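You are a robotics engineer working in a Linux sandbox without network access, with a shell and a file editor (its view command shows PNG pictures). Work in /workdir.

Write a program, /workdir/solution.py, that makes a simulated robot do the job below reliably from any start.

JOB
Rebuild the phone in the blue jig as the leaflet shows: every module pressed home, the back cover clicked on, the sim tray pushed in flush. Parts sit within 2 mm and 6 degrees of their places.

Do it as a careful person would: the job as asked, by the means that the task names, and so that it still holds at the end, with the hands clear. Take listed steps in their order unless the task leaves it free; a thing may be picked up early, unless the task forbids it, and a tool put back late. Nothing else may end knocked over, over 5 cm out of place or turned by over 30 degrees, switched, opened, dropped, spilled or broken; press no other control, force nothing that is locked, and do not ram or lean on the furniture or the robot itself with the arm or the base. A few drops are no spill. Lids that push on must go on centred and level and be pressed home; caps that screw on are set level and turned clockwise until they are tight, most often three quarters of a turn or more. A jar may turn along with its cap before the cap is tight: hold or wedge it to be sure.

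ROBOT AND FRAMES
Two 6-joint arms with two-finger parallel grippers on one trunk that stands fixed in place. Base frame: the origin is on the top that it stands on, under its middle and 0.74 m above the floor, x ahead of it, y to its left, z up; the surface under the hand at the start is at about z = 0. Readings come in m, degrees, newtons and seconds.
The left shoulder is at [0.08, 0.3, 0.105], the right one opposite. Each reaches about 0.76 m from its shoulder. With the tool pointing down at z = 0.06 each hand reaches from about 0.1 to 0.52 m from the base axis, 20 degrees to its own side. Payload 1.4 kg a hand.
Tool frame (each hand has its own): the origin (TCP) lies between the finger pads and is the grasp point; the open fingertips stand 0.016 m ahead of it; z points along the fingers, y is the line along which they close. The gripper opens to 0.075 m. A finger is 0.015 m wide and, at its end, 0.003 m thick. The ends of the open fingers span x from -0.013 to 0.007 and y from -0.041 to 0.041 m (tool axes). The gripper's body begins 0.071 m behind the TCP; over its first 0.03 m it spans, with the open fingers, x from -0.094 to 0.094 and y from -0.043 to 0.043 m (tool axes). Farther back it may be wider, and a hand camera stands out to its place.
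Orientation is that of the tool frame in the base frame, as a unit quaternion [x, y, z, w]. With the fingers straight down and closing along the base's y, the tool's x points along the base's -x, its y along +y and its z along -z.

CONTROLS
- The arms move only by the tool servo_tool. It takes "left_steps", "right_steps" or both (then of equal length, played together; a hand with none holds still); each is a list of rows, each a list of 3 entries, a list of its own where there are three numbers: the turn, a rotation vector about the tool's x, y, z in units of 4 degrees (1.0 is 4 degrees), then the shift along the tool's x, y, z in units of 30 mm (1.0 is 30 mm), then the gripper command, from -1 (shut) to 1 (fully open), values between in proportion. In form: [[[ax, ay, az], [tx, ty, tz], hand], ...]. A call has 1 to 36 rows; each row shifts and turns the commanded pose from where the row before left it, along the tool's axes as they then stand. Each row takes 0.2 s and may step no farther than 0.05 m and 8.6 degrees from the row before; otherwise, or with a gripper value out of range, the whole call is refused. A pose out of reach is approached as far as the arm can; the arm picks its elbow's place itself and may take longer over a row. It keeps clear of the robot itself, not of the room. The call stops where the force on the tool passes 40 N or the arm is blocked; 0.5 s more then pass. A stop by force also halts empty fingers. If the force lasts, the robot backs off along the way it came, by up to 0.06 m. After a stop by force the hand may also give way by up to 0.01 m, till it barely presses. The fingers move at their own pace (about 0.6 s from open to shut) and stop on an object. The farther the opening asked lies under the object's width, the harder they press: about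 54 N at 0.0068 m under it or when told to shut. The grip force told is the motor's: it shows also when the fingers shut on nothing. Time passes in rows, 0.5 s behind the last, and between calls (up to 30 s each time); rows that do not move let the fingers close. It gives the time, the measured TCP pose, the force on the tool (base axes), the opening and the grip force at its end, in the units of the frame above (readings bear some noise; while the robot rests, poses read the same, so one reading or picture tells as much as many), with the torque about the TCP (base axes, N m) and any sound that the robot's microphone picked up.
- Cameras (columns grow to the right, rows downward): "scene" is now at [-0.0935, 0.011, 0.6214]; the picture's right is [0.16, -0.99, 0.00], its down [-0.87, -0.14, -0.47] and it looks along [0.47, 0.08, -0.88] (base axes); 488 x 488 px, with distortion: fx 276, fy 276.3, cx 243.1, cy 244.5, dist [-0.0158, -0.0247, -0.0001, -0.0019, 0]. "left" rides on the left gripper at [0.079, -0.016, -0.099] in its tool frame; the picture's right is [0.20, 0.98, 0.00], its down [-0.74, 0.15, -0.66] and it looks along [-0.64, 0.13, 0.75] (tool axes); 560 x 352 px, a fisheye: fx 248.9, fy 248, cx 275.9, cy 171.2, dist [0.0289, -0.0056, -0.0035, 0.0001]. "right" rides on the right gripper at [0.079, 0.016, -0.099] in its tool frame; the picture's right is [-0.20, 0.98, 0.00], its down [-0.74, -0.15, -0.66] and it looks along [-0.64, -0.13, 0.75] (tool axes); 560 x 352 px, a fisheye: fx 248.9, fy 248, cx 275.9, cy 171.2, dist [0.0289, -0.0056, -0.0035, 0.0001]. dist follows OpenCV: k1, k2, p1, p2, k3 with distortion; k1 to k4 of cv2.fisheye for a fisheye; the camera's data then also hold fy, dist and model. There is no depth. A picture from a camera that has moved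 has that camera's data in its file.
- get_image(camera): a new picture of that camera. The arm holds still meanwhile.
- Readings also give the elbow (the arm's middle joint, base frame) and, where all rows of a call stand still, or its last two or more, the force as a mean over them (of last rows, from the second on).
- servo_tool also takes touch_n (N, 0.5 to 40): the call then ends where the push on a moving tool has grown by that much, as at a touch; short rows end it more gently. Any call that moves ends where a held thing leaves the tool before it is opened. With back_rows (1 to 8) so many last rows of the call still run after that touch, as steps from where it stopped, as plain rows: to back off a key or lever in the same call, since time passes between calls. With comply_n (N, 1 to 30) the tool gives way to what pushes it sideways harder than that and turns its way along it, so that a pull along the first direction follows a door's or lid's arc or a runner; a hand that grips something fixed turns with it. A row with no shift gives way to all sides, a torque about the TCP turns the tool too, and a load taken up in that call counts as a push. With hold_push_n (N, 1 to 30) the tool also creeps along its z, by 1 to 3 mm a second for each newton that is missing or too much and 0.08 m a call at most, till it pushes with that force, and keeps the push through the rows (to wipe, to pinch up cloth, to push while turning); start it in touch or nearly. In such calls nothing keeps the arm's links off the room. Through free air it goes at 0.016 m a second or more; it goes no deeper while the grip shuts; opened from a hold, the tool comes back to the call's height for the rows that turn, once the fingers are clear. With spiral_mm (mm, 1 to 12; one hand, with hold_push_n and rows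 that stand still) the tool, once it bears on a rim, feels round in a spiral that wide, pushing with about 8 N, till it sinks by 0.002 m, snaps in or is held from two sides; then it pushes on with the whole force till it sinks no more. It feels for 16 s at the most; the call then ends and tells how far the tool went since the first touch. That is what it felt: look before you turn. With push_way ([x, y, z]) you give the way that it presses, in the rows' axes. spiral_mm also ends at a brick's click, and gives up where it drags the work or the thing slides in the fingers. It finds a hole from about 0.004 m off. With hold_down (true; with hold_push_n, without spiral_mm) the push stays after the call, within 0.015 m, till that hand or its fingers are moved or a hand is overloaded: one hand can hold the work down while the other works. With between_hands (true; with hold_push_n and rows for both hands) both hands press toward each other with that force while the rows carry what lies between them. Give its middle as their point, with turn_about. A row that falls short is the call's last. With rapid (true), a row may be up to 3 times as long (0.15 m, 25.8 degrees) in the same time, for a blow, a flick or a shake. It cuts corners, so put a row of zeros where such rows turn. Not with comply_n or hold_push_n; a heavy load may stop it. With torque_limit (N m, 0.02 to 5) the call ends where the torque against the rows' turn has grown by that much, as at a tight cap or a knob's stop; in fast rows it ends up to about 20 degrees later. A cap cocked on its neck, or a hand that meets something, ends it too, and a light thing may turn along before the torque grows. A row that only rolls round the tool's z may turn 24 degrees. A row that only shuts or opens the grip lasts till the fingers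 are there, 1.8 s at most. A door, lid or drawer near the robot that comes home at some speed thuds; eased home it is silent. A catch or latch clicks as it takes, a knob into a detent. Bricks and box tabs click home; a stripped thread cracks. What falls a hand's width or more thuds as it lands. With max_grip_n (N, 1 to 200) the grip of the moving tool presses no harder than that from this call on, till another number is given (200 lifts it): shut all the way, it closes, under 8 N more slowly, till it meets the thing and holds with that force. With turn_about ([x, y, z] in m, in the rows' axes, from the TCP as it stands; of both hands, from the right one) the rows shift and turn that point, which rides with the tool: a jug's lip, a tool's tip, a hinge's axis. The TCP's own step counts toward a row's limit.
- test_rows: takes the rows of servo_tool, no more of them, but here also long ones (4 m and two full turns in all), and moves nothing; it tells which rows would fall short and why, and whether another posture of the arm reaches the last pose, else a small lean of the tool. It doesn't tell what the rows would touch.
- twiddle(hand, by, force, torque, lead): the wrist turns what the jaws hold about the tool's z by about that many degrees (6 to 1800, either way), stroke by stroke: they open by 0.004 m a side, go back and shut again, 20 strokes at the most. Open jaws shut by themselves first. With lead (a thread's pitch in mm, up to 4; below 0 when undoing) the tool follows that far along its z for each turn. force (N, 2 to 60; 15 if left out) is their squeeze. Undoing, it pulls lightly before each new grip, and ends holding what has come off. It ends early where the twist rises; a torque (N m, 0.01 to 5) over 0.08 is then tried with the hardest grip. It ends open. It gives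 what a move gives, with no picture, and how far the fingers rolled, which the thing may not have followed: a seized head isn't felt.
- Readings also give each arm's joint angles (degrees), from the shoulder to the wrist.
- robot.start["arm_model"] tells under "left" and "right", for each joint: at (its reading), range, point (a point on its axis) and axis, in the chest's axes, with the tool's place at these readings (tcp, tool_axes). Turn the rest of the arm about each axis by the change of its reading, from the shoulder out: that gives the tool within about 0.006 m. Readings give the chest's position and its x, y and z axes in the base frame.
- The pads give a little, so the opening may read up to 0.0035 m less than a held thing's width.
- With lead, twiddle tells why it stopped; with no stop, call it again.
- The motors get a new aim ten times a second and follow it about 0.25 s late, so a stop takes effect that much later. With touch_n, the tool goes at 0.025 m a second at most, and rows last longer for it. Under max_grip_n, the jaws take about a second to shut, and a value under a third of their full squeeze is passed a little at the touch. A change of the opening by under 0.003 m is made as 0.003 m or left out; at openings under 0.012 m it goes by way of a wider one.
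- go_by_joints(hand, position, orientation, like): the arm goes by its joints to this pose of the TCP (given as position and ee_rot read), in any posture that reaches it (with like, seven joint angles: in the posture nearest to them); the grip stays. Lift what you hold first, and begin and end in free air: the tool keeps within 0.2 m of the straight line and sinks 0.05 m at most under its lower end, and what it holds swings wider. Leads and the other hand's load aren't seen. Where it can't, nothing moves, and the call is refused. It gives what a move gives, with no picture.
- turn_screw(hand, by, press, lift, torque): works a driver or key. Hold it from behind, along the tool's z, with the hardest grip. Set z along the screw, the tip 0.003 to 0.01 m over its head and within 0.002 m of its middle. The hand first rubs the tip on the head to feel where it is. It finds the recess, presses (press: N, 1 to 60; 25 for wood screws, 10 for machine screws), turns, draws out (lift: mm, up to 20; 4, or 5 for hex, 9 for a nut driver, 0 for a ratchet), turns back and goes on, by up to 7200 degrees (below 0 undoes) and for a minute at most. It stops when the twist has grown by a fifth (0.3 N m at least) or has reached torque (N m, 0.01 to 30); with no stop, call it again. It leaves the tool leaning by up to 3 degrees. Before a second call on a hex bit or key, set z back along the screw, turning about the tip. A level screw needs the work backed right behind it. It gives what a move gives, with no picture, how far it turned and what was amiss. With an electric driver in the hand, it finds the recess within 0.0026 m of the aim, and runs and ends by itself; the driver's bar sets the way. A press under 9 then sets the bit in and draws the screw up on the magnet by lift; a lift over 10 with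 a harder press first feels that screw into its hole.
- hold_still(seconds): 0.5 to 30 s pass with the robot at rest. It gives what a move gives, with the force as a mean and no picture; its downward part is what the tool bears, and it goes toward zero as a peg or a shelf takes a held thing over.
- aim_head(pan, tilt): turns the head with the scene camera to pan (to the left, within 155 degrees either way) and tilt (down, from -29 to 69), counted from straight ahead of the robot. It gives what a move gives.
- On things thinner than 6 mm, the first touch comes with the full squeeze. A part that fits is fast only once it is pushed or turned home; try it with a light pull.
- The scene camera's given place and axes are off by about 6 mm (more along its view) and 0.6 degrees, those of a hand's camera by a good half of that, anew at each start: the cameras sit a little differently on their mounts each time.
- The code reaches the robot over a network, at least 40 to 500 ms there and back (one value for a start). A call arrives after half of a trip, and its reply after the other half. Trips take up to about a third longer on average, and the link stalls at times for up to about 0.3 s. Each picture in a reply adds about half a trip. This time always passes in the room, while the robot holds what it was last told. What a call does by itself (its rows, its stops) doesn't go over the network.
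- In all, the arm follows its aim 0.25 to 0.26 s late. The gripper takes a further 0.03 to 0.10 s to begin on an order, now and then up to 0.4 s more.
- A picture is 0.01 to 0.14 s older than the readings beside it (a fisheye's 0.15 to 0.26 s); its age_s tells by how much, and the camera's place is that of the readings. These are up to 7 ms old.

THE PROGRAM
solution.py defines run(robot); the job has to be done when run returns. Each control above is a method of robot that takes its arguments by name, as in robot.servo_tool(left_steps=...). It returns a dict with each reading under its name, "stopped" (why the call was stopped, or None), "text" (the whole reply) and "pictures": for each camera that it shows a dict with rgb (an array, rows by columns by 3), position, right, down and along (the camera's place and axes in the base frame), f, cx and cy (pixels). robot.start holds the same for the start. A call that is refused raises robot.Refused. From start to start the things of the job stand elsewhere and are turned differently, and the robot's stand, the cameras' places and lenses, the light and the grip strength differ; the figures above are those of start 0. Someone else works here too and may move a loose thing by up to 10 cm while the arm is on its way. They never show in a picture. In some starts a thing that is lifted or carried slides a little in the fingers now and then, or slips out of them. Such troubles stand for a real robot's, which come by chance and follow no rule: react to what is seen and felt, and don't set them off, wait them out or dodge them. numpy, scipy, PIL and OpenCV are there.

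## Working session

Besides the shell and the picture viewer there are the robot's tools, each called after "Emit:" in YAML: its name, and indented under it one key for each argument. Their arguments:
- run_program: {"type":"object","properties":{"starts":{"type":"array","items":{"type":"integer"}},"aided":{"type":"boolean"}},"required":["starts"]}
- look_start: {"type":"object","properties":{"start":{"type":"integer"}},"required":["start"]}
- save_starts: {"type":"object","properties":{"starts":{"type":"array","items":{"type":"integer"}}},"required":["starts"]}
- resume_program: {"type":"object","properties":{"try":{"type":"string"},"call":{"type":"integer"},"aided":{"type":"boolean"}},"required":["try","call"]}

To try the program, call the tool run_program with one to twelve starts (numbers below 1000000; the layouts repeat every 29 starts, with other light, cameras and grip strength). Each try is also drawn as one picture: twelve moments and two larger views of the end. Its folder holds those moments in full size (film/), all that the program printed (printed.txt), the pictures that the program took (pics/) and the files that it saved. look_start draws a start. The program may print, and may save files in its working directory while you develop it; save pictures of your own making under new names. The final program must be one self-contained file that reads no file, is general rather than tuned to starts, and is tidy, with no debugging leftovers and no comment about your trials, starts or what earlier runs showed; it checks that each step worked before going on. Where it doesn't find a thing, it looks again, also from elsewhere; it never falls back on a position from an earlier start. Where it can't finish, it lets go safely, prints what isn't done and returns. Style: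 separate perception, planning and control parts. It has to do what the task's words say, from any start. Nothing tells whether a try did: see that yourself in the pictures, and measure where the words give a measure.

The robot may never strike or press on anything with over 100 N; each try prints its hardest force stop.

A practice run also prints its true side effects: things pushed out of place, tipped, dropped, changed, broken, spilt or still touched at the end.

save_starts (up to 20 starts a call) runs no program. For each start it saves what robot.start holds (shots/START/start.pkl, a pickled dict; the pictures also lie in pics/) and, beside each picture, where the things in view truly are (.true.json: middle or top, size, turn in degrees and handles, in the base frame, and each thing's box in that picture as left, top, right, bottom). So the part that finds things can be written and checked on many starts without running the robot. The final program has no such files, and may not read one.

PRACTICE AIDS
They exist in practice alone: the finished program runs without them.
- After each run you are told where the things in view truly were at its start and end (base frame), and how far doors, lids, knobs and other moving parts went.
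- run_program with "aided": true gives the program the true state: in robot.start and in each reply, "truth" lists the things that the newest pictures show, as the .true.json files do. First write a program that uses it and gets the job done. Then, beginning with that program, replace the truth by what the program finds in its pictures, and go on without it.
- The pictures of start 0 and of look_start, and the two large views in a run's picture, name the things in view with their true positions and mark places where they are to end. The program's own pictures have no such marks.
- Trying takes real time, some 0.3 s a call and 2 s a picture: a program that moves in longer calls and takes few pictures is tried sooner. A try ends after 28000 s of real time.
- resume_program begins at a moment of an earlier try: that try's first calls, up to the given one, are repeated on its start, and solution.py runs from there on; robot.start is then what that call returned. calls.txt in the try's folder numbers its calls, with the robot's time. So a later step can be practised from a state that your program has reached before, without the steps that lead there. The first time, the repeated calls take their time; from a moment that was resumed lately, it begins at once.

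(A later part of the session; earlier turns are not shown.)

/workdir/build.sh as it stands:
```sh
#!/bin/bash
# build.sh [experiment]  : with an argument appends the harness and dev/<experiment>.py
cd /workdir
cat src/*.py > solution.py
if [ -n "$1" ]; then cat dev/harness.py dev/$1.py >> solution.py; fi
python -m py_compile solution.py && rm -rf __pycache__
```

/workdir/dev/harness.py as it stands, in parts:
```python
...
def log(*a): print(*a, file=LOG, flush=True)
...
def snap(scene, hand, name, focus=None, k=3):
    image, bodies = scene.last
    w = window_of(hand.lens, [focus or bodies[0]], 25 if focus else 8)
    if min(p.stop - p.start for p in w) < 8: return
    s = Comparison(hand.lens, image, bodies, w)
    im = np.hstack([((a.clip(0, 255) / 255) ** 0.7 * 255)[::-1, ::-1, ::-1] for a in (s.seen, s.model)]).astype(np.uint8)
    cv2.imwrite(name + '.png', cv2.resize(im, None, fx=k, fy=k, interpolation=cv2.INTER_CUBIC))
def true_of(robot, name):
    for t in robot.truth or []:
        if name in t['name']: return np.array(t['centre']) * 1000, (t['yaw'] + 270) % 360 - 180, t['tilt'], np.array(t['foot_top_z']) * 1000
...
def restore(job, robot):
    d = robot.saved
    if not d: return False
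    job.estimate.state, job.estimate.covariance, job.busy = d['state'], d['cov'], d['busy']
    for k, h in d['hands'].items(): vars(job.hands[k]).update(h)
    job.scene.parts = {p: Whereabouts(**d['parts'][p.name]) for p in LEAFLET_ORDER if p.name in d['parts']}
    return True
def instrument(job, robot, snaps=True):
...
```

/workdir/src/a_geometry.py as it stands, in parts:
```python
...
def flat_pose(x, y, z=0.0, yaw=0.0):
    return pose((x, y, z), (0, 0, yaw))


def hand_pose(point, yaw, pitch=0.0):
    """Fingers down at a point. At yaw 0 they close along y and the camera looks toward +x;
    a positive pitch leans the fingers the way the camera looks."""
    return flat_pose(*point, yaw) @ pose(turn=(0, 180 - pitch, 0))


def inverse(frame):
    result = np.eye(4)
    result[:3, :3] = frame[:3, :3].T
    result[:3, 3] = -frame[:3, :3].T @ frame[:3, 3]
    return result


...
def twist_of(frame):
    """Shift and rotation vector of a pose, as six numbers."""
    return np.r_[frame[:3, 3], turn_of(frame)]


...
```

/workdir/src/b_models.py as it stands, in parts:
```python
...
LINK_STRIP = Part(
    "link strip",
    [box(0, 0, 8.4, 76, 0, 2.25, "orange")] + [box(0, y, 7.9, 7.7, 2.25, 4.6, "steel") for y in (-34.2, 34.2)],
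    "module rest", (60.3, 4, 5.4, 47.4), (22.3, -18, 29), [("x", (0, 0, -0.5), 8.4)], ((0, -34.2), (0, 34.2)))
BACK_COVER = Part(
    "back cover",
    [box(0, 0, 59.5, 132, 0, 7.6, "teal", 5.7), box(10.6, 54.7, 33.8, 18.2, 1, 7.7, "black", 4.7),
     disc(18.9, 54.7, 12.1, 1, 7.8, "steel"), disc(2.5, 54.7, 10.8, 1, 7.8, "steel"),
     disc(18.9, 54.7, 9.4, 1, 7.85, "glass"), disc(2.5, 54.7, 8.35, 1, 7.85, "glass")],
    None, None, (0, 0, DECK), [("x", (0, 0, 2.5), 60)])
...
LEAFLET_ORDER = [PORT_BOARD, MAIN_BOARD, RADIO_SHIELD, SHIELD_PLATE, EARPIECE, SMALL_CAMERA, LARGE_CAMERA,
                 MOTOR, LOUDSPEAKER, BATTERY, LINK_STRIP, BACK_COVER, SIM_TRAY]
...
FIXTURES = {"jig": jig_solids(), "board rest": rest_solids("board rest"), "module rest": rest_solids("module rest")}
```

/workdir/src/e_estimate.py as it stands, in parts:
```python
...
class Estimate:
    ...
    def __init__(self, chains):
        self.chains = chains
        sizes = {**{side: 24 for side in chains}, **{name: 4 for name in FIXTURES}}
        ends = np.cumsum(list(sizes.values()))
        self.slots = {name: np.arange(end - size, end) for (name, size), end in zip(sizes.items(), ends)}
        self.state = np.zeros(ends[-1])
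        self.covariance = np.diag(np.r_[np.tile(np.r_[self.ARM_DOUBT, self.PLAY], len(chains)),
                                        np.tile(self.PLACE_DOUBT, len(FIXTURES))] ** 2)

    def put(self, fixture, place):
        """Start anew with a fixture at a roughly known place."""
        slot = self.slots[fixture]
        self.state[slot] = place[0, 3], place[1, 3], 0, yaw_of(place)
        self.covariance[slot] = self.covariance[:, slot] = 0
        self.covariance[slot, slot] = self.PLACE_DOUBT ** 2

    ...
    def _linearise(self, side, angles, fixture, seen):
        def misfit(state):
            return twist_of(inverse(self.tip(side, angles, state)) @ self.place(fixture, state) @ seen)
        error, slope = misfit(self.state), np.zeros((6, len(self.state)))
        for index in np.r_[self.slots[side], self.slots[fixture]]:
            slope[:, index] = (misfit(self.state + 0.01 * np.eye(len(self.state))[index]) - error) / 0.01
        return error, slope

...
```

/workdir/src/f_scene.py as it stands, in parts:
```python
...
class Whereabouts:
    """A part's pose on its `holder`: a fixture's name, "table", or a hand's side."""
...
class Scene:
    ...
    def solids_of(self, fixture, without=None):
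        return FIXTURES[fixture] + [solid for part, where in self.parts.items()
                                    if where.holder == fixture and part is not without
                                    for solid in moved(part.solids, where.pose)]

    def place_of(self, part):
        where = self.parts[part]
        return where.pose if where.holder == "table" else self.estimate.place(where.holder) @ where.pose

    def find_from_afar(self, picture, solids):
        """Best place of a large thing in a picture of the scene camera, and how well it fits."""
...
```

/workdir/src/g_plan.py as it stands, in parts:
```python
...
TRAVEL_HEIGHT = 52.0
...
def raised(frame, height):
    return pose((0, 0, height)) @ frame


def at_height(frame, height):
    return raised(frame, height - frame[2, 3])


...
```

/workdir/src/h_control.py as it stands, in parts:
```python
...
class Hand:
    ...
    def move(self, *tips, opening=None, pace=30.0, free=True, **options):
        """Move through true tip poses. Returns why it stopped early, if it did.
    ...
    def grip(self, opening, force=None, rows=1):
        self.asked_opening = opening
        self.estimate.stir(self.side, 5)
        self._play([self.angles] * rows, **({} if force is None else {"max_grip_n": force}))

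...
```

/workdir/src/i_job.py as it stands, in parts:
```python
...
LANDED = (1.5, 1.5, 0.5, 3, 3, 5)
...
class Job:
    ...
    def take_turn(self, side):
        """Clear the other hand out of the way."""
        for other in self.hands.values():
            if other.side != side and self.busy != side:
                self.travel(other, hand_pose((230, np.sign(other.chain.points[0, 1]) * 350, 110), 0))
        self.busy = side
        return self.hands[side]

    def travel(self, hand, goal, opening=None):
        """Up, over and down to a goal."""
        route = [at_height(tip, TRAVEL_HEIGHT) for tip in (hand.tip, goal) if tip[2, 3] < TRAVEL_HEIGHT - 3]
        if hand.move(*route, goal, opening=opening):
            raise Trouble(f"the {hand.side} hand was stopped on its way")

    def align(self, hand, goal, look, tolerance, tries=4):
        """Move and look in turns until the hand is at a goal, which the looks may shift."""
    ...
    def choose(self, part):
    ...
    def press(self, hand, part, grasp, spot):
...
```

```bash
cd /workdir && cat src/h_control.py src/i_job.py dev/harness.py dev/exp4.py dev/exp7.py
```

```text
# ----------------------------------------------------------------------------
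# Control: one hand, moved in true coordinates.
# ----------------------------------------------------------------------------

class Hand:
    """The soft joints trail their command by a `slack`, which is tracked and allowed for.
    The first joint, which bears no weight, also trails its motor by some backlash."""

    ROWS_PER_CALL = 36
    BACKLASH = 0.13
    USUAL_SLACK = np.array([0.24, 0.3, 0.15, 0.1, 0.07, 0.08])
    STIFFNESS = np.array([24.4, 24.4, 24.4, 12.0, 12.0, 12.0])
    MOST_SLACK = np.array([0.7, 1.0, 1.0, 0.8, 0.5, 0.5])

    def __init__(self, robot, side, estimate):
        self.robot, self.side, self.estimate = robot, side, estimate
        self.chain = estimate.chains[side]
        self._read(robot.start, robot.start[f"{side}_joint angles"][0])
        self.slack = np.zeros(6)
        picture = robot.start["pictures"][side]
        self.lens = Lens(picture)
        self.mount = inverse(camera_pose(picture)) @ self.chain.forward(self.angles) @ TIP_IN_TOOL
        self.asked_opening = self.opening

    def _read(self, reply, swing):
        tool = np.eye(4)
        tool[:3, :3] = Rotation.from_quat(reply[f"{self.side}_ee_rot"]).as_matrix()
        tool[:3, 3] = np.multiply(reply[f"{self.side}_position"], 1000)
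        self.angles = self.chain.solve(tool, np.array(reply[f"{self.side}_joint angles"])[self.chain.used])
        self.angles[0] += np.clip(swing - self.angles[0], -self.BACKLASH, self.BACKLASH)
        self.opening = reply[f"{self.side}_opening"] * 1000
        self.force = np.array(reply[f"{self.side}_force"])
        self.reply = reply

    @property
    def tip(self):
        return self.estimate.tip(self.side, self.angles)

    @property
    def camera(self):
        return self.tip @ inverse(self.mount)

    def picture(self):
        return self.robot.get_image(camera=self.side)["pictures"][self.side]["rgb"].astype(np.float32)

    def _rows(self, commands):
        grip = float(np.clip(2 * self.asked_opening / WIDEST - 1, -1, 1))
        tools = self.chain.forward(np.array([self.angles + self.slack, *commands]))
        return {f"{self.side}_steps": [[(turn_of(step) / 4).tolist(), (step[:3, 3] / 30).tolist(), grip]
                                       for step in np.linalg.inv(tools[:-1]) @ tools[1:]]}

    def _play(self, commands, **options):
        """Run through joint commands, one to a row. Returns why it stopped early, if it did."""
        for first in range(0, len(commands), self.ROWS_PER_CALL):
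            batch = commands[first:first + self.ROWS_PER_CALL]
            swing = self.angles[0]
            for command in batch:
                swing = np.clip(swing, command[0] - 3 * self.BACKLASH, command[0] + 3 * self.BACKLASH)
            self._read(self.robot.servo_tool(**self._rows(batch), **options), swing)
            if self.reply["stopped"] or "out of reach" in self.reply["text"]:
                self.slack = np.zeros(6)
                return self.reply["stopped"] or "out of reach"
            self.slack = batch[-1] - self.angles
        return None

    def _path(self, tips, pace, turning=7):
        """Joint angles along straight lines, turning the way that the joints allow."""
        ends = self.estimate.angles(self.side, tips)
        if np.isnan(ends).any():
            raise Trouble(f"the {self.side} hand cannot reach so far")
        path = [self.angles]
        for end in ends:
            samples = self.chain.forward(np.linspace(path[-1], end, 9))
            turn = 8 * np.linalg.norm(turn_of(np.linalg.inv(samples[:-1]) @ samples[1:]), axis=1).max()
            here, there = samples[[0, -1], :3, 3]
            count = int(max(np.linalg.norm(there - here) / pace, turn / turning)) + 1
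            line = self.chain.forward(np.linspace(path[-1], end, count + 1))
            line[:, :3, 3] = np.linspace(here, there, count + 1)
            path += list(self.chain.solve(line[1:], np.linspace(path[-1], end, count + 1)[1:]))

    def _lead(self, path):
        """Commands for a path: each joint is led by the slack that its direction takes."""
        slack, commands = self.slack.clip(-self.MOST_SLACK, self.MOST_SLACK), []
        for before, angles in zip(path, path[1:]):
            change = angles - before
            slack = slack + (np.sign(change) * self.USUAL_SLACK - slack) * np.minimum(abs(change) / 0.08, 1)
            commands.append(angles + slack)
        return commands

    def can_reach(self, *tips):
        """Ask the robot whether the arm gets through these poses without meeting itself."""
        path = self._path(tips, 400, 40)[1:]
        return "fall short" not in self.robot.test_rows(**self._rows(path))["text"]

    def move(self, *tips, opening=None, pace=30.0, free=True, **options):
        """Move through true tip poses. Returns why it stopped early, if it did.
        A move through `free` air also corrects the tracked slack."""
        if opening is not None:
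            self.asked_opening = opening
        step = twist_of(inverse(self.tip) @ tips[-1])
        self.estimate.stir(self.side, np.linalg.norm(step[:3]) + 2 * np.linalg.norm(step[3:]))
        path = self._path(tips, pace)
        commands = self._lead(path)
        stopped = self._play(commands + commands[-1:], **options)
        if free and not stopped:
            self.slack += 0.3 * (commands[-1] - path[-1] - self.slack)
            self.slack = self.slack.clip(-self.MOST_SLACK, self.MOST_SLACK)
        return stopped

    def miss(self, goal):
        """How far the tip is off a goal: sideways, and in height."""
        offset = self.tip[:3, 3] - goal[:3, 3]
        return np.linalg.norm(offset[:2]), abs(offset[2])

    def settle(self, goal, tolerance, tries=8, **options):
        """Move to a goal and correct by the readings until it is met (sideways, and in height)."""
        for _ in range(tries):
            if self.move(goal, **options) or np.less(self.miss(goal), tolerance).all():
                break
        return np.less(self.miss(goal), tolerance).all()

    def grip(self, opening, force=None, rows=1):
        self.asked_opening = opening
        self.estimate.stir(self.side, 5)
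        self._play([self.angles] * rows, **({} if force is None else {"max_grip_n": force}))

    def leaning(self, force):
        """What has to be added to the joints' command for the tip to push with a force."""
        tips = self.chain.forward(self.angles + 0.01 * np.eye(7, 6)) @ TIP_IN_TOOL
        return (tips[:6, :3, 3] - tips[6, :3, 3]) / 0.01 @ force / self.STIFFNESS


# ----------------------------------------------------------------------------
# Control: the steps of the job.
# ----------------------------------------------------------------------------

LYING = (1.5, 1.5, 0.02, 0.05, 0.05, 4)
HELD = (0.7, 0.15, 0.12, 0.3, 1.5, 0.5)
LANDED = (1.5, 1.5, 0.5, 3, 3, 5)
PROUD = 1.2


class Job:
    def __init__(self, robot):
        self.robot = robot
        start = robot.start
        self.estimate = Estimate({side: Chain(start["arm_model"][side], start["chest position"]) for side in ("left", "right")})
        self.scene = Scene(robot, self.estimate)
        self.hands = {side: Hand(robot, side, self.estimate) for side in self.estimate.chains}
        self.busy = None

    def survey(self):
        for name in FIXTURES:
            place, match = self.scene.find_from_afar(self.robot.start["pictures"]["scene"], self.scene.solids_of(name))
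            self.estimate.put(name, place)
        for hand in self.hands.values():
            self.scene.calibrate(hand, self.robot.start["pictures"][hand.side]["rgb"].astype(np.float32))

    def seat(self, part):
        return self.estimate.place("jig") @ flat_pose(*part.seat)

    def take_turn(self, side):
        """Clear the other hand out of the way."""
        for other in self.hands.values():
            if other.side != side and self.busy != side:
                self.travel(other, hand_pose((230, np.sign(other.chain.points[0, 1]) * 350, 110), 0))
        self.busy = side
        return self.hands[side]

    def travel(self, hand, goal, opening=None):
        """Up, over and down to a goal."""
        route = [at_height(tip, TRAVEL_HEIGHT) for tip in (hand.tip, goal) if tip[2, 3] < TRAVEL_HEIGHT - 3]
        if hand.move(*route, goal, opening=opening):
            raise Trouble(f"the {hand.side} hand was stopped on its way")

    def align(self, hand, goal, look, tolerance, tries=4):
        """Move and look in turns until the hand is at a goal, which the looks may shift."""
        for _ in range(tries):
            hand.settle(goal(), np.multiply(tolerance, 0.8), pace=6)
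            look()
            if np.less(hand.miss(goal()), tolerance).all():
                return True
        return False

    def choose(self, part):
        places = [self.scene.place_of(part), self.seat(part)]
        for grasp in grasps(self.estimate, part, places)[:12]:
            hand = self.take_turn(grasp.side)
            route = []
            for place in places:
                tip = place @ grasp.pose
                inward = hand.chain.points[0] - tip[:3, 3]
                low = pose((*(6 * inward[:2] / np.linalg.norm(inward[:2])), -3)) @ tip
                route += [at_height(tip, TRAVEL_HEIGHT), low, at_height(tip, TRAVEL_HEIGHT)]
            if hand.can_reach(*route):
                return grasp
        raise Trouble("no hand can reach it")

    def pick(self, part, grasp):
        hand, where = self.take_turn(grasp.side), self.scene.parts[part]
        fixture = where.holder

        def goal():
            return self.scene.place_of(part) @ grasp.pose

        def look():
            return self.scene.look(hand, fixture, part, LYING)

        above = part.size[2] - grasp.pose[2, 3]
        self.travel(hand, at_height(goal(), TRAVEL_HEIGHT), grasp.width + 8)
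        look()
        hand.move(raised(goal(), above + 6))
        look()
        self.align(hand, goal, look, (1.0, 0.6))
        hand.grip(0, 15, 4)
        if abs(hand.opening - grasp.width + 0.7) > 1.5:
            raise Trouble("the fingers missed it")
        anchor, subject = look()
        self.scene.parts[part] = Whereabouts(hand.side, inverse(hand.mount) @ subject.pose)
        hand.move(raised(hand.tip, 12), pace=6)
        return hand

    def place(self, hand, part, grasp):
        where = self.scene.parts[part]

        def goal(height):
            return raised(self.seat(part), height) @ inverse(where.pose)

        def look():
            return self.scene.look(hand, "jig", part, HELD)

        self.travel(hand, at_height(goal(0), TRAVEL_HEIGHT - 5))
        look()
        solids = self.scene.solids_of("jig")
        drop = max(PROUD, headroom(solids, flat_pose(*part.seat) @ inverse(where.pose), grasp.width, grasp.width + LETTING_GO))
        hover = max(drop + 2.5, 32.5 - part.seat[2])
        log("drop", drop, "hover", hover)
        hand.move(goal(hover + 4))
        look()
        for _ in range(5):
            self.align(hand, lambda: goal(hover), look, (0.6, 1.2), 2)
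            hand.move(goal(drop - 1), pace=2, free=False)
            for _ in range(2):
                if hand.tip[2, 3] > goal(drop + 0.7)[2, 3]:
                    hand.move(goal(drop - 1), pace=2, free=False)
            look()
            log("landed", hand.tip[:3, 3] - goal(drop)[:3, 3])
            if np.less(hand.miss(goal(drop)), (0.7, 0.9)).all():
                break
        hand.grip(grasp.width + LETTING_GO)
        self.scene.parts[part] = Whereabouts("jig", raised(flat_pose(*part.seat), PROUD))
        hand.move(raised(hand.tip, 12), pace=6)
        self.scene.look(hand, "jig", part, LANDED)

    def press(self, hand, part, grasp, spot):
        def goal(height):
            return self.seat(part) @ pose((*spot, part.size[2] + height - grasp.pose[2, 3])) @ grasp.pose

        hand.move(goal(7), opening=0)
        self.align(hand, lambda: goal(4), lambda: self.scene.look(hand, "jig"), (0.9, 1.5))
        hand.move(goal(-2), pace=3, free=False)
        base, start = hand.angles + hand.slack, hand.tip
        for force in (0, 6, 10, 14, 18, 22, 26, 30):
            command = base + hand.leaning((0, 0, -force))
            hand._play(list(np.linspace(hand.angles + hand.slack, command, 3)[1:]) + [command])
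            if force == 0 or "heard" in hand.reply["text"] or force == 30:
                log("PRESS", force, "tip", twist_of(inverse(goal(0)) @ hand.tip).round(1), "F", hand.force, hand.reply.get("heard"))
            if "heard" in hand.reply["text"]:
                break
        hand._play(list(np.linspace(hand.angles + hand.slack, base, 5)[1:]) + [base])
        log("PRESS end", "tip", twist_of(inverse(goal(0)) @ hand.tip).round(1))
        hand.move(raised(hand.tip, 15), pace=8)
        hand.grip(grasp.width + 8)
        self.scene.look(hand, "jig", part, LANDED)

    def fit_in(self, part):
        grasp = self.choose(part)
        hand = self.pick(part, grasp)
        self.place(hand, part, grasp)
        for spot in part.presses:
            self.press(hand, part, grasp, spot)
        self.scene.parts[part] = Whereabouts("jig", flat_pose(*part.seat))


import pickle, time, os
np.set_printoptions(suppress=True, linewidth=220, precision=2)
LOG = open('log.txt', 'w')
def log(*a): print(*a, file=LOG, flush=True)
JOB = []
RESUME = open('/workdir/dev/resume.txt').read().split() if os.path.exists('/workdir/dev/resume.txt') else []
class Spy:
    def __init__(s, robot):
        s.r = robot; s.start = robot.start; s.Refused = robot.Refused; s.n = 0; s.pics = 0; s.rec = []; s.truth = robot.start.get('truth'); s.looks = {}; s.states = {}; s.saved = None
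        if RESUME:
            d = pickle.load(open('/workdir/runs/%s/states.pkl' % RESUME[0], 'rb')); s.n = int(RESUME[1]); s.start = d['start']; s.saved = d['states'][s.n]; s.pics = s.saved['pics']
    def __getattr__(s, name):
        def call(**k):
            t = time.time(); r = getattr(s.r, name)(**k); s.n += 1
            if r.get('truth'): s.truth = r['truth']
            s.rec.append((name, k, {a: b for a, b in r.items()}))
            if name == 'get_image': s.pics += 1; log('   #%d picture %d %s' % (s.n, s.pics, k['camera'])); return r
            if name == 'test_rows': log('   #%d test' % s.n, r['text'][:150].replace('\n', ' ')); return r
            h = 'left' if 'left_steps' in k or k.get('hand') == 'left' else 'right'
            extra = [l[:110] for l in r['text'].split('\n') if not l.startswith(('clock', 'left_', 'right_', 'chest', 'head', 'left joints', 'right joints'))]
            log('   #%d %s %s rows %d %s t=%.1f F=%s op=%.1f gf=%s' % (s.n, name[:5], h, len(k.get(h + '_steps', [])), {a: b for a, b in k.items() if not a.endswith('_steps')} or '', r['clock'], r[h + '_force'], r[h + '_opening'] * 1000, r[h + '_grip_force']), 'NOTE %s' % extra if extra else '')
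            return r
        return call
    def save(s):
        pickle.dump(dict(start=s.start, rec=s.rec, looks=s.looks), open('rec.pkl', 'wb'))
        pickle.dump(dict(start=s.start, states=s.states), open('states.pkl', 'wb'))
def snap(scene, hand, name, focus=None, k=3):
    image, bodies = scene.last
    w = window_of(hand.lens, [focus or bodies[0]], 25 if focus else 8)
    if min(p.stop - p.start for p in w) < 8: return
    s = Comparison(hand.lens, image, bodies, w)
    im = np.hstack([((a.clip(0, 255) / 255) ** 0.7 * 255)[::-1, ::-1, ::-1] for a in (s.seen, s.model)]).astype(np.uint8)
    cv2.imwrite(name + '.png', cv2.resize(im, None, fx=k, fy=k, interpolation=cv2.INTER_CUBIC))
def true_of(robot, name):
    for t in robot.truth or []:
        if name in t['name']: return np.array(t['centre']) * 1000, (t['yaw'] + 270) % 360 - 180, t['tilt'], np.array(t['foot_top_z']) * 1000
def run(robot):
    robot = Spy(robot)
    try: main(robot)
    finally:
        if JOB: robot.states[robot.n] = state_of(JOB[0], robot); log('== @%d end' % robot.n)
        robot.save()
def state_of(job, robot):
    return pickle.loads(pickle.dumps(dict(pics=robot.pics, state=job.estimate.state, cov=job.estimate.covariance, busy=job.busy,
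        hands={k: {a: b for a, b in vars(h).items() if a not in ('robot', 'estimate', 'chain', 'lens')} for k, h in job.hands.items()},
        parts={p.name: vars(w) for p, w in job.scene.parts.items()})))
def restore(job, robot):
    d = robot.saved
    if not d: return False
    job.estimate.state, job.estimate.covariance, job.busy = d['state'], d['cov'], d['busy']
    for k, h in d['hands'].items(): vars(job.hands[k]).update(h)
    job.scene.parts = {p: Whereabouts(**d['parts'][p.name]) for p in LEAFLET_ORDER if p.name in d['parts']}
    return True
def instrument(job, robot, snaps=True):
    JOB.append(job); S = job.scene; E = job.estimate; old = S.look
    def look(hand, fixture, part=None, freedom=None, **k):
        t = time.time(); before = hand.tip; a, b = old(hand, fixture, part, freedom, **k)
        msg = 'L%d %s m%.2f s%.1f jump %s tip %s' % (robot.pics, fixture[:3], a.match, getattr(a, 'surprise', -1), (hand.tip - before)[:3, 3].round(1), (inverse(E.place(fixture)) @ hand.tip)[:3, 3].round(1))
        if b is not None and b.covariance is not None:
            ref = flat_pose(*part.seat) if fixture == 'jig' else flat_pose(*part.post[:2], POST_TOP) if part.post else np.eye(4)
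            msg += ' | m%.2f e%.2f px%d rel %s' % (b.match, b.evidence, b.pixels, twist_of(inverse(a.pose @ ref) @ b.pose).round(1))
            if S.parts[part].holder == hand.side: msg += ' grip %s' % inverse(S.parts[part].pose)[:3, 3].round(1)
        log(msg)
        robot.looks[robot.pics] = dict(side=hand.side, fixture=fixture, part=part and part.name, call=robot.n, anchor=a.pose, subject=None if b is None else b.pose, mount=hand.mount, opening=hand.opening, parts={p.name: dict(vars(w)) for p, w in S.parts.items()})
        if snaps and b is not None: snap(S, hand, 'L%03d' % robot.pics, b)
        return a, b
    S.look = look
    for name in [n for n in vars(Job) if not n.startswith('_') and n not in ('seat', 'travel', 'align', 'take_turn') and callable(vars(Job)[n])]:
        def wrapped(*a, _f=getattr(job, name), _n=name, **k):
            robot.states[robot.n] = state_of(job, robot)
            log('== @%d' % robot.n, _n, *[getattr(x, 'name', None) or (x.side + ' yaw %.0f pitch %.0f' % (yaw_of(x.pose @ pose(turn=(0, 180, 0))), np.degrees(np.arcsin(x.pose[2, 0]))) + ' cost %.1f' % x.cost if isinstance(x, Grasp) else '') for x in a]); return _f(*a, **k)
        setattr(job, name, wrapped)
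def main(robot):
    job = Job(robot); instrument(job, robot); restore(job, robot) or job.survey()
    for part in LEAFLET_ORDER[:11]:
        job.fit_in(part); log('TRUE', true_of(robot, part.name))
def main(robot):
    job = Job(robot); instrument(job, robot); restore(job, robot); E = job.estimate; S = job.scene
    h = job.hands['right']; part = LINK_STRIP
    g = Grasp('right', leaning_pose((0, 0, -0.5), 90, -5), 8.4, 0)
    job.place(h, part, g); log('TRUE', true_of(robot, part.name))
    part.size[2] = 2.25
    g = Grasp('right', leaning_pose((0, 0, -0.5), 90, 0), 8.4, 0)
    job.press(h, part, g, (0, 0)); log('TRUE', true_of(robot, part.name))
    J = E.place('jig')
    for i, (p, yaw, pitch) in enumerate((((15, -35, 46), 0, 0), ((30, -35, 46), 0, 35), ((22, -55, 46), 90, 30))):
        h.move(J @ hand_pose(p, yaw, pitch), opening=75); S.look(h, 'jig', part, LANDED)
```

```bash
cd /workdir && ls runs runs/017_start1 runs/017_start1/film pics start0/pics && tail -40 runs/017_start1/log.txt && cat shots/1/*/*.true.json 2>/dev/null | head -5; ls shots/1
```

```text
pics:
a.png
b.png
t22.png
t24.png
t25.png

runs:
002_start1
003_start1
004_start1
005_start17
006_start1
007_start1
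008_start1
009_start2
010_start2
011_start2
012_start2
013_start1
014_start1
015_start1
016_start1
017_start1

runs/017_start1:
L167.png
L168.png
L169.png
L170.png
L171.png
L172.png
L174.png
L175.png
L176.png
L177.png
calls.txt
film
film.png
log.txt
pics
printed.txt
rec.pkl
solution.py
states.pkl

runs/017_start1/film:
00_0s.png
01_36s.png
02_59s.png
03_96s.png
04_134s.png
05_191s.png
06_238s.png
07_326s.png
08_451s.png
09_587s.png
10_651s.png
11_762s.png

start0/pics:
000_left.json
000_left.png
000_right.json
000_right.png
000_scene.json
000_scene.png
L170 jig m0.87 s1.2 jump [0.  0.5 0. ] tip [ 22.  -16.7  34.4] | m0.94 e0.48 px900 rel [-0.1  0.5  5.  -0.1  0.3 -0. ] grip [-0.2  0.8  0.4]
   #591 servo right rows 3  t=727.5 F=[1.2, 1.3, 0.1] op=7.0 gf=40.7 
   #592 picture 171 right
L171 jig m0.87 s1.2 jump [ 0.1 -0.3 -0.2] tip [ 21.6 -17.   31.8] | m0.94 e0.46 px893 rel [-0.4  0.2  2.4 -0.1  0.6 -0.1] grip [-0.3  0.8  0.4]
landed [-0.4   0.16 -0.11]
   #593 servo right rows 1  t=729.9 F=[-0.6, -1.0, -0.3] op=12.0 gf=0.0 
   #594 servo right rows 3  t=731.3 F=[0.3, -0.2, -0.5] op=12.0 gf=0.1 
   #595 picture 172 right
L172 jig m0.88 s1.0 jump [ 0.3 -0.4  0. ] tip [ 20.5 -17.7  44.4] | m0.94 e0.59 px1256 rel [ 0.5 -0.4  1.2 -0.6 -0.3 -0.4]
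TRUE (array([340.,   2.,  31.]), 0.0, 0, array([29., 34.]))
== @595 press  link strip right yaw 90 pitch -0 cost 0.0 
   #596 servo right rows 2  t=734.0 F=[0.4, -1.7, 0.2] op=0.2 gf=0.1 
   #597 servo right rows 2  t=735.2 F=[-0.7, -0.3, 0.6] op=0.2 gf=0.1 
   #598 servo right rows 2  t=736.4 F=[0.0, -0.5, 0.1] op=0.2 gf=0.1 
   #599 picture 173 right
L173 jig m0.89 s1.5 jump [-0.   0.1 -0.3] tip [ 21.8 -17.9  35.2]
   #600 servo right rows 3  t=738.6 F=[2.8, 1.9, 3.4] op=0.2 gf=0.1 
   #601 servo right rows 3  t=740.0 F=[0.6, 1.1, 2.7] op=0.2 gf=0.0 
PRESS 0 tip [-0.2 -0.8 -0.3  0.1  0.   0. ] F [0.6 1.1 2.7] None
   #602 servo right rows 3  t=741.4 F=[-1.7, -2.0, 5.8] op=0.2 gf=0.1 
   #603 servo right rows 3  t=742.8 F=[-0.7, 0.2, 10.8] op=0.2 gf=0.0 
   #604 servo right rows 3  t=744.2 F=[-2.5, -1.3, 12.7] op=0.2 gf=0.0 NOTE ['heard: snap']
PRESS 14 tip [ 1.5 -0.7  1.9  0.1  0.7  0.1] F [-2.5 -1.3 12.7] snap
   #605 servo right rows 5  t=746.0 F=[-1.4, -1.7, 0.7] op=0.2 gf=0.0 
PRESS end tip [ 0.9 -1.3  0.9  0.3  0.4  0.1]
   #606 servo right rows 3  t=747.4 F=[-1.6, -0.6, -0.7] op=0.2 gf=0.1 
   #607 servo right rows 1  t=748.9 F=[0.1, -0.3, 0.0] op=16.1 gf=0.1 
   #608 picture 174 right
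L174 jig m0.87 s1.1 jump [-0.3  0.5  0.1] tip [ 23.4 -17.9  44.5] | m0.94 e0.54 px1394 rel [ 0.3 -0.7  0.6 -1.1 -2.3 -0.6]
TRUE (array([340.,   2.,  30.]), 0.0, 0, array([27., 32.]))
   #609 servo right rows 14  t=753.4 F=[1.0, 1.1, -0.4] op=75.0 gf=0.0 
   #610 picture 175 right
L175 jig m0.90 s2.2 jump [ 0.4 -0.2 -0.2] tip [ 15.4 -35.   47.1] | m0.90 e0.51 px1205 rel [-0.6  0.   0.3  0.4 -0.9 -0.5]
   #611 servo right rows 7  t=756.6 F=[3.1, 2.2, 1.3] op=75.0 gf=0.1 
   #612 picture 176 right
L176 jig m0.85 s2.1 jump [ 0.4 -0.4  0.1] tip [ 29.9 -34.4  47.1] | m0.87 e0.82 px1222 rel [-0.9  0.5 -0.3 -2.4 -2.1 -4.2]
   #613 servo right rows 15  t=761.5 F=[2.4, 0.3, 1.5] op=75.0 gf=0.2 
   #614 picture 177 right
L177 jig m0.75 s2.6 jump [ 0.3 -0.7  0.2] tip [ 22.7 -56.8  46.4] | m0.80 e0.26 px684 rel [-0.7  0.9 -0.5 -0.3  1.5 -2.5]
== @614 end
{"time_s": 0.0, "things": [{"name": "earpiece", "centre": [0.404, 0.253, 0.017], "size": [0.01, 0.017, 0.006], "yaw": -88.0, "tilt": 0, "foot_top_z": [0.014, 0.02], "box": [212, 79, 224, 100]}, {"name": "vibration motor", "centre": [0.353, -0.192, 0.017], "size": [0.012, 0.012, 0.006], "yaw": -74.0, "tilt": 0, "foot_top_z": [0.014, 0.02]}, {"name": "phone battery", "centre": [0.288, -0.184, 0.017], "size": [0.047, 0.043, 0.006], "yaw": -74.0, "tilt": 0, "foot_top_z": [0.014, 0.02]}, {"name": "loaded sim tray", "centre": [0.347, 0.225, 0.015], "size": [0.016, 0.03, 0.002], "yaw": -88.0, "tilt": 0, "foot_top_z": [0.014, 0.016], "box": [178, 5, 205, 45]}, {"name": "main board", "centre": [0.299, 0.282, 0.016], "size": [0.032, 0.054, 0.003], "yaw": -88.0, "tilt": 0, "foot_top_z": [0.014, 0.017], "box": [243, -58, 296, 8]}, {"name": "shield plate", "centre": [0.29, 0.224, 0.015], "size": [0.022, 0.026, 0.003], "yaw": -88.0, "tilt": 0, "foot_top_z":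 [0.014, 0.017], "box": [175, -59, 215, -21]}, {"name": "radio shield", "centre": [0.406, 0.215, 0.015], "size": [0.013, 0.017, 0.003], "yaw": -88.0, "tilt": 0, "foot_top_z": [0.014, 0.017], "box": [171, 76, 187, 97]}, {"name": "large camera", "centre": [0.361, 0.29, 0.018], "size": [0.013, 0.013, 0.008], "yaw": -88.0, "tilt": 0, "foot_top_z": [0.014, 0.022], "box": [257, 39, 274, 57]}, {"name": "small camera", "centre": [0.403, 0.291, 0.018], "size": [0.012, 0.012, 0.008], "yaw": -88.0, "tilt": 0, "foot_top_z": [0.014, 0.022], "box": [252, 85, 267, 100]}, {"name": "port board", "centre": [0.307, -0.247, 0.016], "size": [0.011, 0.054, 0.005], "yaw": -74.0, "tilt": 0, "foot_top_z": [0.014, 0.019]}, {"name": "loudspeaker", "centre": [0.364, -0.231, 0.017], "size": [0.012, 0.026, 0.007], "yaw": -74.0, "tilt": 0, "foot_top_z": [0.014, 0.021]}, {"name": "link strip", "centre": [0.395, -0.174, 0.017], "size": [0.076, 0.008, 0.005], "yaw": -74.0, "tilt": 0, "foot_top_z": [0.014, 0.019]}, {"name": "back cover", "centre": [0.416, 0.036, 0.004], "size": [0.132, 0.06, 0.008], "yaw": -89.0, "tilt": 0, "foot_top_z": [0.0, 0.008], "box": [6, 39, 108, 128]}, {"name": "board rest", "centre": [0.344, 0.253, 0.008], "size": [0.12, 0.17, 0.016], "yaw": -88.0, "tilt": 0, "foot_top_z": [0.0, 0.016], "box": [125, -80, 323, 120]}, {"name": "thumb nut", "centre": [0.418, 0.39, 0.015], "size": [0.022, 0.022, 0.03], "yaw": 90.0, "tilt": 0, "foot_top_z": [0.0, 0.03], "box": [344, 109, 370, 138]}, {"name": "beeper", "centre": [0.362, 0.394, 0.014], "size": [0.014, 0.014, 0.016], "yaw": -90.0, "tilt": 0, "foot_top_z": [0.006, 0.022], "box": [367, 62, 386, 80]}]}{"time_s": 0.0, "things": [{"name": "earpiece", "centre": [0.404, 0.253, 0.017], "size": [0.01, 0.017, 0.006], "yaw": -88.0, "tilt": 0, "foot_top_z":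 [0.014, 0.02]}, {"name": "vibration motor", "centre": [0.353, -0.192, 0.017], "size": [0.012, 0.012, 0.006], "yaw": -74.0, "tilt": 0, "foot_top_z": [0.014, 0.02], "box": [370, 0, 388, 16]}, {"name": "phone battery", "centre": [0.288, -0.184, 0.017], "size": [0.047, 0.043, 0.006], "yaw": -74.0, "tilt": 0, "foot_top_z": [0.014, 0.02], "box": [331, -108, 427, -20]}, {"name": "loaded sim tray", "centre": [0.347, 0.225, 0.015], "size": [0.016, 0.03, 0.002], "yaw": -88.0, "tilt": 0, "foot_top_z": [0.014, 0.016]}, {"name": "main board", "centre": [0.299, 0.282, 0.016], "size": [0.032, 0.054, 0.003], "yaw": -88.0, "tilt": 0, "foot_top_z": [0.014, 0.017]}, {"name": "shield plate", "centre": [0.29, 0.224, 0.015], "size": [0.022, 0.026, 0.003], "yaw": -88.0, "tilt": 0, "foot_top_z": [0.014, 0.017]}, {"name": "radio shield", "centre": [0.406, 0.215, 0.015], "size": [0.013, 0.017, 0.003], "yaw": -88.0, "tilt": 0, "foot_top_z": [0.014, 0.017]}, {"name": "large camera", "centre": [0.361, 0.29, 0.018], "size": [0.013, 0.013, 0.008], "yaw": -88.0, "tilt": 0, "foot_top_z": [0.014, 0.022]}, {"name": "small camera", "centre": [0.403, 0.291, 0.018], "size": [0.012, 0.012, 0.008], "yaw": -88.0, "tilt": 0, "foot_top_z": [0.014, 0.022]}, {"name": "port board", "centre": [0.307, -0.247, 0.016], "size": [0.011, 0.054, 0.005], "yaw": -74.0, "tilt": 0, "foot_top_z": [0.014, 0.019], "box": [280, -68, 326, -5]}, {"name": "loudspeaker", "centre": [0.364, -0.231, 0.017], "size": [0.012, 0.026, 0.007], "yaw": -74.0, "tilt": 0, "foot_top_z": [0.014, 0.021], "box": [324, 8, 352, 43]}, {"name": "link strip", "centre": [0.395, -0.174, 0.017], "size": [0.076, 0.008, 0.005], "yaw": -74.0, "tilt": 0, "foot_top_z": [0.014, 0.019], "box": [357, 20, 442, 80]}, {"name": "back cover", "centre": [0.416, 0.036, 0.004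], "size": [0.132, 0.06, 0.008], "yaw": -89.0, "tilt": 0, "foot_top_z": [0.0, 0.008], "box": [471, -1, 559, 103]}, {"name": "board rest", "centre": [0.344, 0.253, 0.008], "size": [0.12, 0.17, 0.016], "yaw": -88.0, "tilt": 0, "foot_top_z": [0.0, 0.016]}, {"name": "thumb nut", "centre": [0.418, 0.39, 0.015], "size": [0.022, 0.022, 0.03], "yaw": 90.0, "tilt": 0, "foot_top_z": [0.0, 0.03]}, {"name": "beeper", "centre": [0.362, 0.394, 0.014], "size": [0.014, 0.014, 0.016], "yaw": -90.0, "tilt": 0, "foot_top_z": [0.006, 0.022]}]}{"time_s": 0.0, "things": [{"name": "earpiece", "centre": [0.404, 0.253, 0.017], "size": [0.01, 0.017, 0.006], "yaw": -88.0, "tilt": 0, "foot_top_z": [0.014, 0.02]}, {"name": "vibration motor", "centre": [0.353, -0.192, 0.017], "size": [0.012, 0.012, 0.006], "yaw": -74.0, "tilt": 0, "foot_top_z": [0.014, 0.02]}, {"name": "phone battery", "centre": [0.288, -0.184, 0.017], "size": [0.047, 0.043, 0.006], "yaw": -74.0, "tilt": 0, "foot_top_z": [0.014, 0.02], "box": [317, 261, 340, 278]}, {"name": "loaded sim tray", "centre": [0.347, 0.225, 0.015], "size": [0.016, 0.03, 0.002], "yaw": -88.0, "tilt": 0, "foot_top_z": [0.014, 0.016], "box": [175, 235, 183, 243]}, {"name": "main board", "centre": [0.299, 0.282, 0.016], "size": [0.032, 0.054, 0.003], "yaw": -88.0, "tilt": 0, "foot_top_z": [0.014, 0.017], "box": [146, 243, 162, 261]}, {"name": "shield plate", "centre": [0.29, 0.224, 0.015], "size": [0.022, 0.026, 0.003], "yaw": -88.0, "tilt": 0, "foot_top_z": [0.014, 0.017], "box": [169, 251, 179, 261]}, {"name": "radio shield", "centre": [0.406, 0.215, 0.015], "size": [0.013, 0.017, 0.003], "yaw": -88.0, "tilt": 0, "foot_top_z": [0.014, 0.017]}, {"name": "large camera", "centre": [0.361, 0.29, 0.018], "size": [0.013, 0.013, 0.008], "yaw": -88.0, "tilt": 0, "foot_top_z":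 [0.014, 0.022]}, {"name": "small camera", "centre": [0.403, 0.291, 0.018], "size": [0.012, 0.012, 0.008], "yaw": -88.0, "tilt": 0, "foot_top_z": [0.014, 0.022]}, {"name": "port board", "centre": [0.307, -0.247, 0.016], "size": [0.011, 0.054, 0.005], "yaw": -74.0, "tilt": 0, "foot_top_z": [0.014, 0.019], "box": [346, 256, 357, 275]}, {"name": "loudspeaker", "centre": [0.364, -0.231, 0.017], "size": [0.012, 0.026, 0.007], "yaw": -74.0, "tilt": 0, "foot_top_z": [0.014, 0.021], "box": [339, 242, 347, 251]}, {"name": "link strip", "centre": [0.395, -0.174, 0.017], "size": [0.076, 0.008, 0.005], "yaw": -74.0, "tilt": 0, "foot_top_z": [0.014, 0.019], "box": [308, 233, 334, 239]}, {"name": "back cover", "centre": [0.416, 0.036, 0.004], "size": [0.132, 0.06, 0.008], "yaw": -89.0, "tilt": 0, "foot_top_z": [0.0, 0.008], "box": [225, 218, 270, 238]}, {"name": "board rest", "centre": [0.344, 0.253, 0.008], "size": [0.12, 0.17, 0.016], "yaw": -88.0, "tilt": 0, "foot_top_z": [0.0, 0.016], "box": [140, 218, 195, 269]}, {"name": "thumb nut", "centre": [0.418, 0.39, 0.015], "size": [0.022, 0.022, 0.03], "yaw": 90.0, "tilt": 0, "foot_top_z": [0.0, 0.03], "box": [124, 210, 133, 221]}, {"name": "beeper", "centre": [0.362, 0.394, 0.014], "size": [0.014, 0.014, 0.016], "yaw": -90.0, "tilt": 0, "foot_top_z": [0.006, 0.022]}]}pics
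start.pkl
```

View /workdir/start0/pics/000_scene.png

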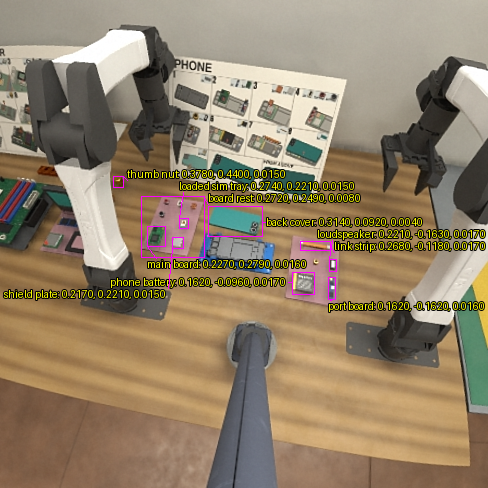

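```bash
cd /workdir && python - <<'EOF'
import re
p='src/e_estimate.py'; s=open(p).read()
s=s.replace('''        sizes = {**{side: 24 for side in chains}, **{name: 4 for name in FIXTURES}}
''','''        things = [*FIXTURES, *(part.name for part in LEAFLET_ORDER)]
        sizes = {**dict.fromkeys(chains, 24), **dict.fromkeys(things, 4)}
''').replace("np.tile(self.PLACE_DOUBT, len(FIXTURES))","np.tile(self.PLACE_DOUBT, len(things))")
s=s.replace('''            slope[:, index] = (misfit(self.state + 0.01 * np.eye(len(self.state))[index]) - error) / 0.01
''','''            slope[:, index] = (misfit(self.state + 0.01 * (np.arange(len(self.state)) == index)) - error) / 0.01
''')
open(p,'w').write(s)
p='src/f_scene.py'; s=open(p).read()
s=s.replace("return FIXTURES[fixture] + [solid","return FIXTURES.get(fixture, []) + [solid")
s=s.replace('''        return where.pose if where.holder == "table" else self.estimate.place(where.holder) @ where.pose''','''        return self.estimate.place(where.holder) @ where.pose''')
open(p,'w').write(s)
p='src/b_models.py'; s=open(p).read()
s=s.replace('''(22.3, -18, 29), [("x", (0, 0, -0.5), 8.4)], ((0, -34.2), (0, 34.2)))''','''(22.3, -18, 28.1), [("x", (0, 0, -0.5), 8.4)])''')
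open(p,'w').write(s)
p='dev/harness.py'; s=open(p).read()
s=s.replace('''    job.estimate.state, job.estimate.covariance, job.busy = d['state'], d['cov'], d['busy']
''','''    n = len(d['state']); job.estimate.state[:n] = d['state']; job.estimate.covariance[:n, :n] = d['cov']; job.busy = d['busy']
''')
open(p,'w').write(s)
EOF
cat > dev/exp8.py <<'EOF'
def main(robot):
    job = Job(robot); instrument(job, robot); restore(job, robot); E = job.estimate; S = job.scene
    S.parts[LINK_STRIP] = Whereabouts('jig', flat_pose(*LINK_STRIP.seat))
    part = BACK_COVER
    place, m = S.find_from_afar(robot.start['pictures']['scene'], part.solids); log('cover', twist_of(place), m)
    E.put(part.name, place); S.parts[part] = Whereabouts(part.name, np.eye(4))
    g = job.choose(part); h = job.take_turn(g.side); log(g)
    goal = lambda: S.place_of(part) @ g.pose
    def look():
        a, b = S.look(h, part.name); snap(S, h, 'L%03d' % robot.pics, a, 2)
    job.travel(h, at_height(goal(), TRAVEL_HEIGHT), 75); look()
    h.move(raised(goal(), 14)); look()
    job.align(h, goal, look, (1.0, 0.6))
    log('before', twist_of(inverse(S.place_of(part)) @ h.tip @ inverse(g.pose)))
    h.grip(0, 15, 4); log('opening', h.opening)
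    rel = inverse(h.tip) @ S.place_of(part); log('geo', twist_of(inverse(rel) @ inverse(g.pose)))
    look(); rel = inverse(h.tip) @ S.place_of(part); log('vis', twist_of(inverse(rel) @ inverse(g.pose)))
    S.parts[part] = Whereabouts(h.side, rel)
    h.move(raised(h.tip, 12), pace=6)
    job.place(h, part, g); log('TRUE', true_of(robot, part.name))
    job.press(h, part, g, (0, 0)); log('TRUE', true_of(robot, part.name))
    J = E.place('jig')
    for i, (p, yaw, pitch) in enumerate((((-45, 29, 50), 0, 30), ((-55, 29, 35), 0, 45))):
        h.move(J @ hand_pose(p, yaw, pitch), opening=75); S.look(h, 'jig', part, LANDED)
EOF
echo "017_start1 614" > dev/resume.txt; ./build.sh exp8
```

```text
(no output)
```

Emit:
resume_program:
  try: "017_start1"
  call: 614
  aided: true

```text
start 1: the program ran to its end; ended at 838 s after 52 calls; force stops 0; side effects: none; picture: runs/018_start1/film.png
truly, at the start (base frame, m): earpiece middle [0.404, 0.253, 0.017], turned -88.0 degrees; vibration motor middle [0.353, -0.192, 0.017], turned -74.0 degrees; phone battery middle [0.288, -0.184, 0.017], turned -74.0 degrees; loaded sim tray middle [0.347, 0.225, 0.015], turned -88.0 degrees; main board middle [0.299, 0.282, 0.016], turned -88.0 degrees; shield plate middle [0.29, 0.224, 0.015], turned -88.0 degrees; radio shield middle [0.406, 0.215, 0.015], turned -88.0 degrees; large camera middle [0.361, 0.29, 0.018], turned -88.0 degrees; small camera middle [0.403, 0.291, 0.018], turned -88.0 degrees; port board middle [0.307, -0.247, 0.016], turned -74.0 degrees; loudspeaker middle [0.364, -0.231, 0.017], turned -74.0 degrees; link strip middle [0.395, -0.174, 0.017], turned -74.0 degrees; back cover middle [0.416, 0.036, 0.004], turned -89.0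 degrees; board rest middle [0.344, 0.253, 0.008], turned -88.0 degrees; thumb nut middle [0.418, 0.39, 0.015], turned 90.0 degrees; beeper middle [0.362, 0.394, 0.014], turned -90.0 degrees
truly, at the end (base frame, m): loaded sim tray middle [0.347, 0.225, 0.015], turned -88.0 degrees; back cover middle [0.318, 0.02, 0.031], turned -90.0 degrees; open phone frame middle [0.318, 0.02, 0.026], turned -90.0 degrees; board rest middle [0.344, 0.253, 0.008], turned -88.0 degrees; module rest middle [0.339, -0.194, 0.007], turned -74.0 degrees; coin battery middle [0.332, 0.394, 0.016], turned -90.0 degrees; phone leaflet middle [0.617, 0.061, 0.133], turned -85.0 degrees; socket clamp middle [0.272, 0.408, 0.016], turned -90.0 degrees; beeper middle [0.362, 0.394, 0.014], turned -90.0 degrees; thumb nut middle [0.418, 0.39, 0.015], turned 90.0 degrees; yellow cloth middle [0.274, -0.721, 0.003], its own corners [[0.094, -0.567, 0.003], [0.12, -0.888, 0.003], [0.443, -0.869, 0.003], [0.417, -0.547, 0.003]], 100% lying open; chip rest middle [0.308, 0.44, 0.01], turned -90.0 degrees; thumb nut middle [0.478, 0.39, 0.015], turned 90.0 degrees; flash drive middle [0.324, 0.458, 0.016], turned -90.0 degrees; processor middle [0.266, 0.48, 0.017], turned -90.0 degrees; hard disk middle [0.36, 0.47, 0.056], turned 0.0 degrees
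```

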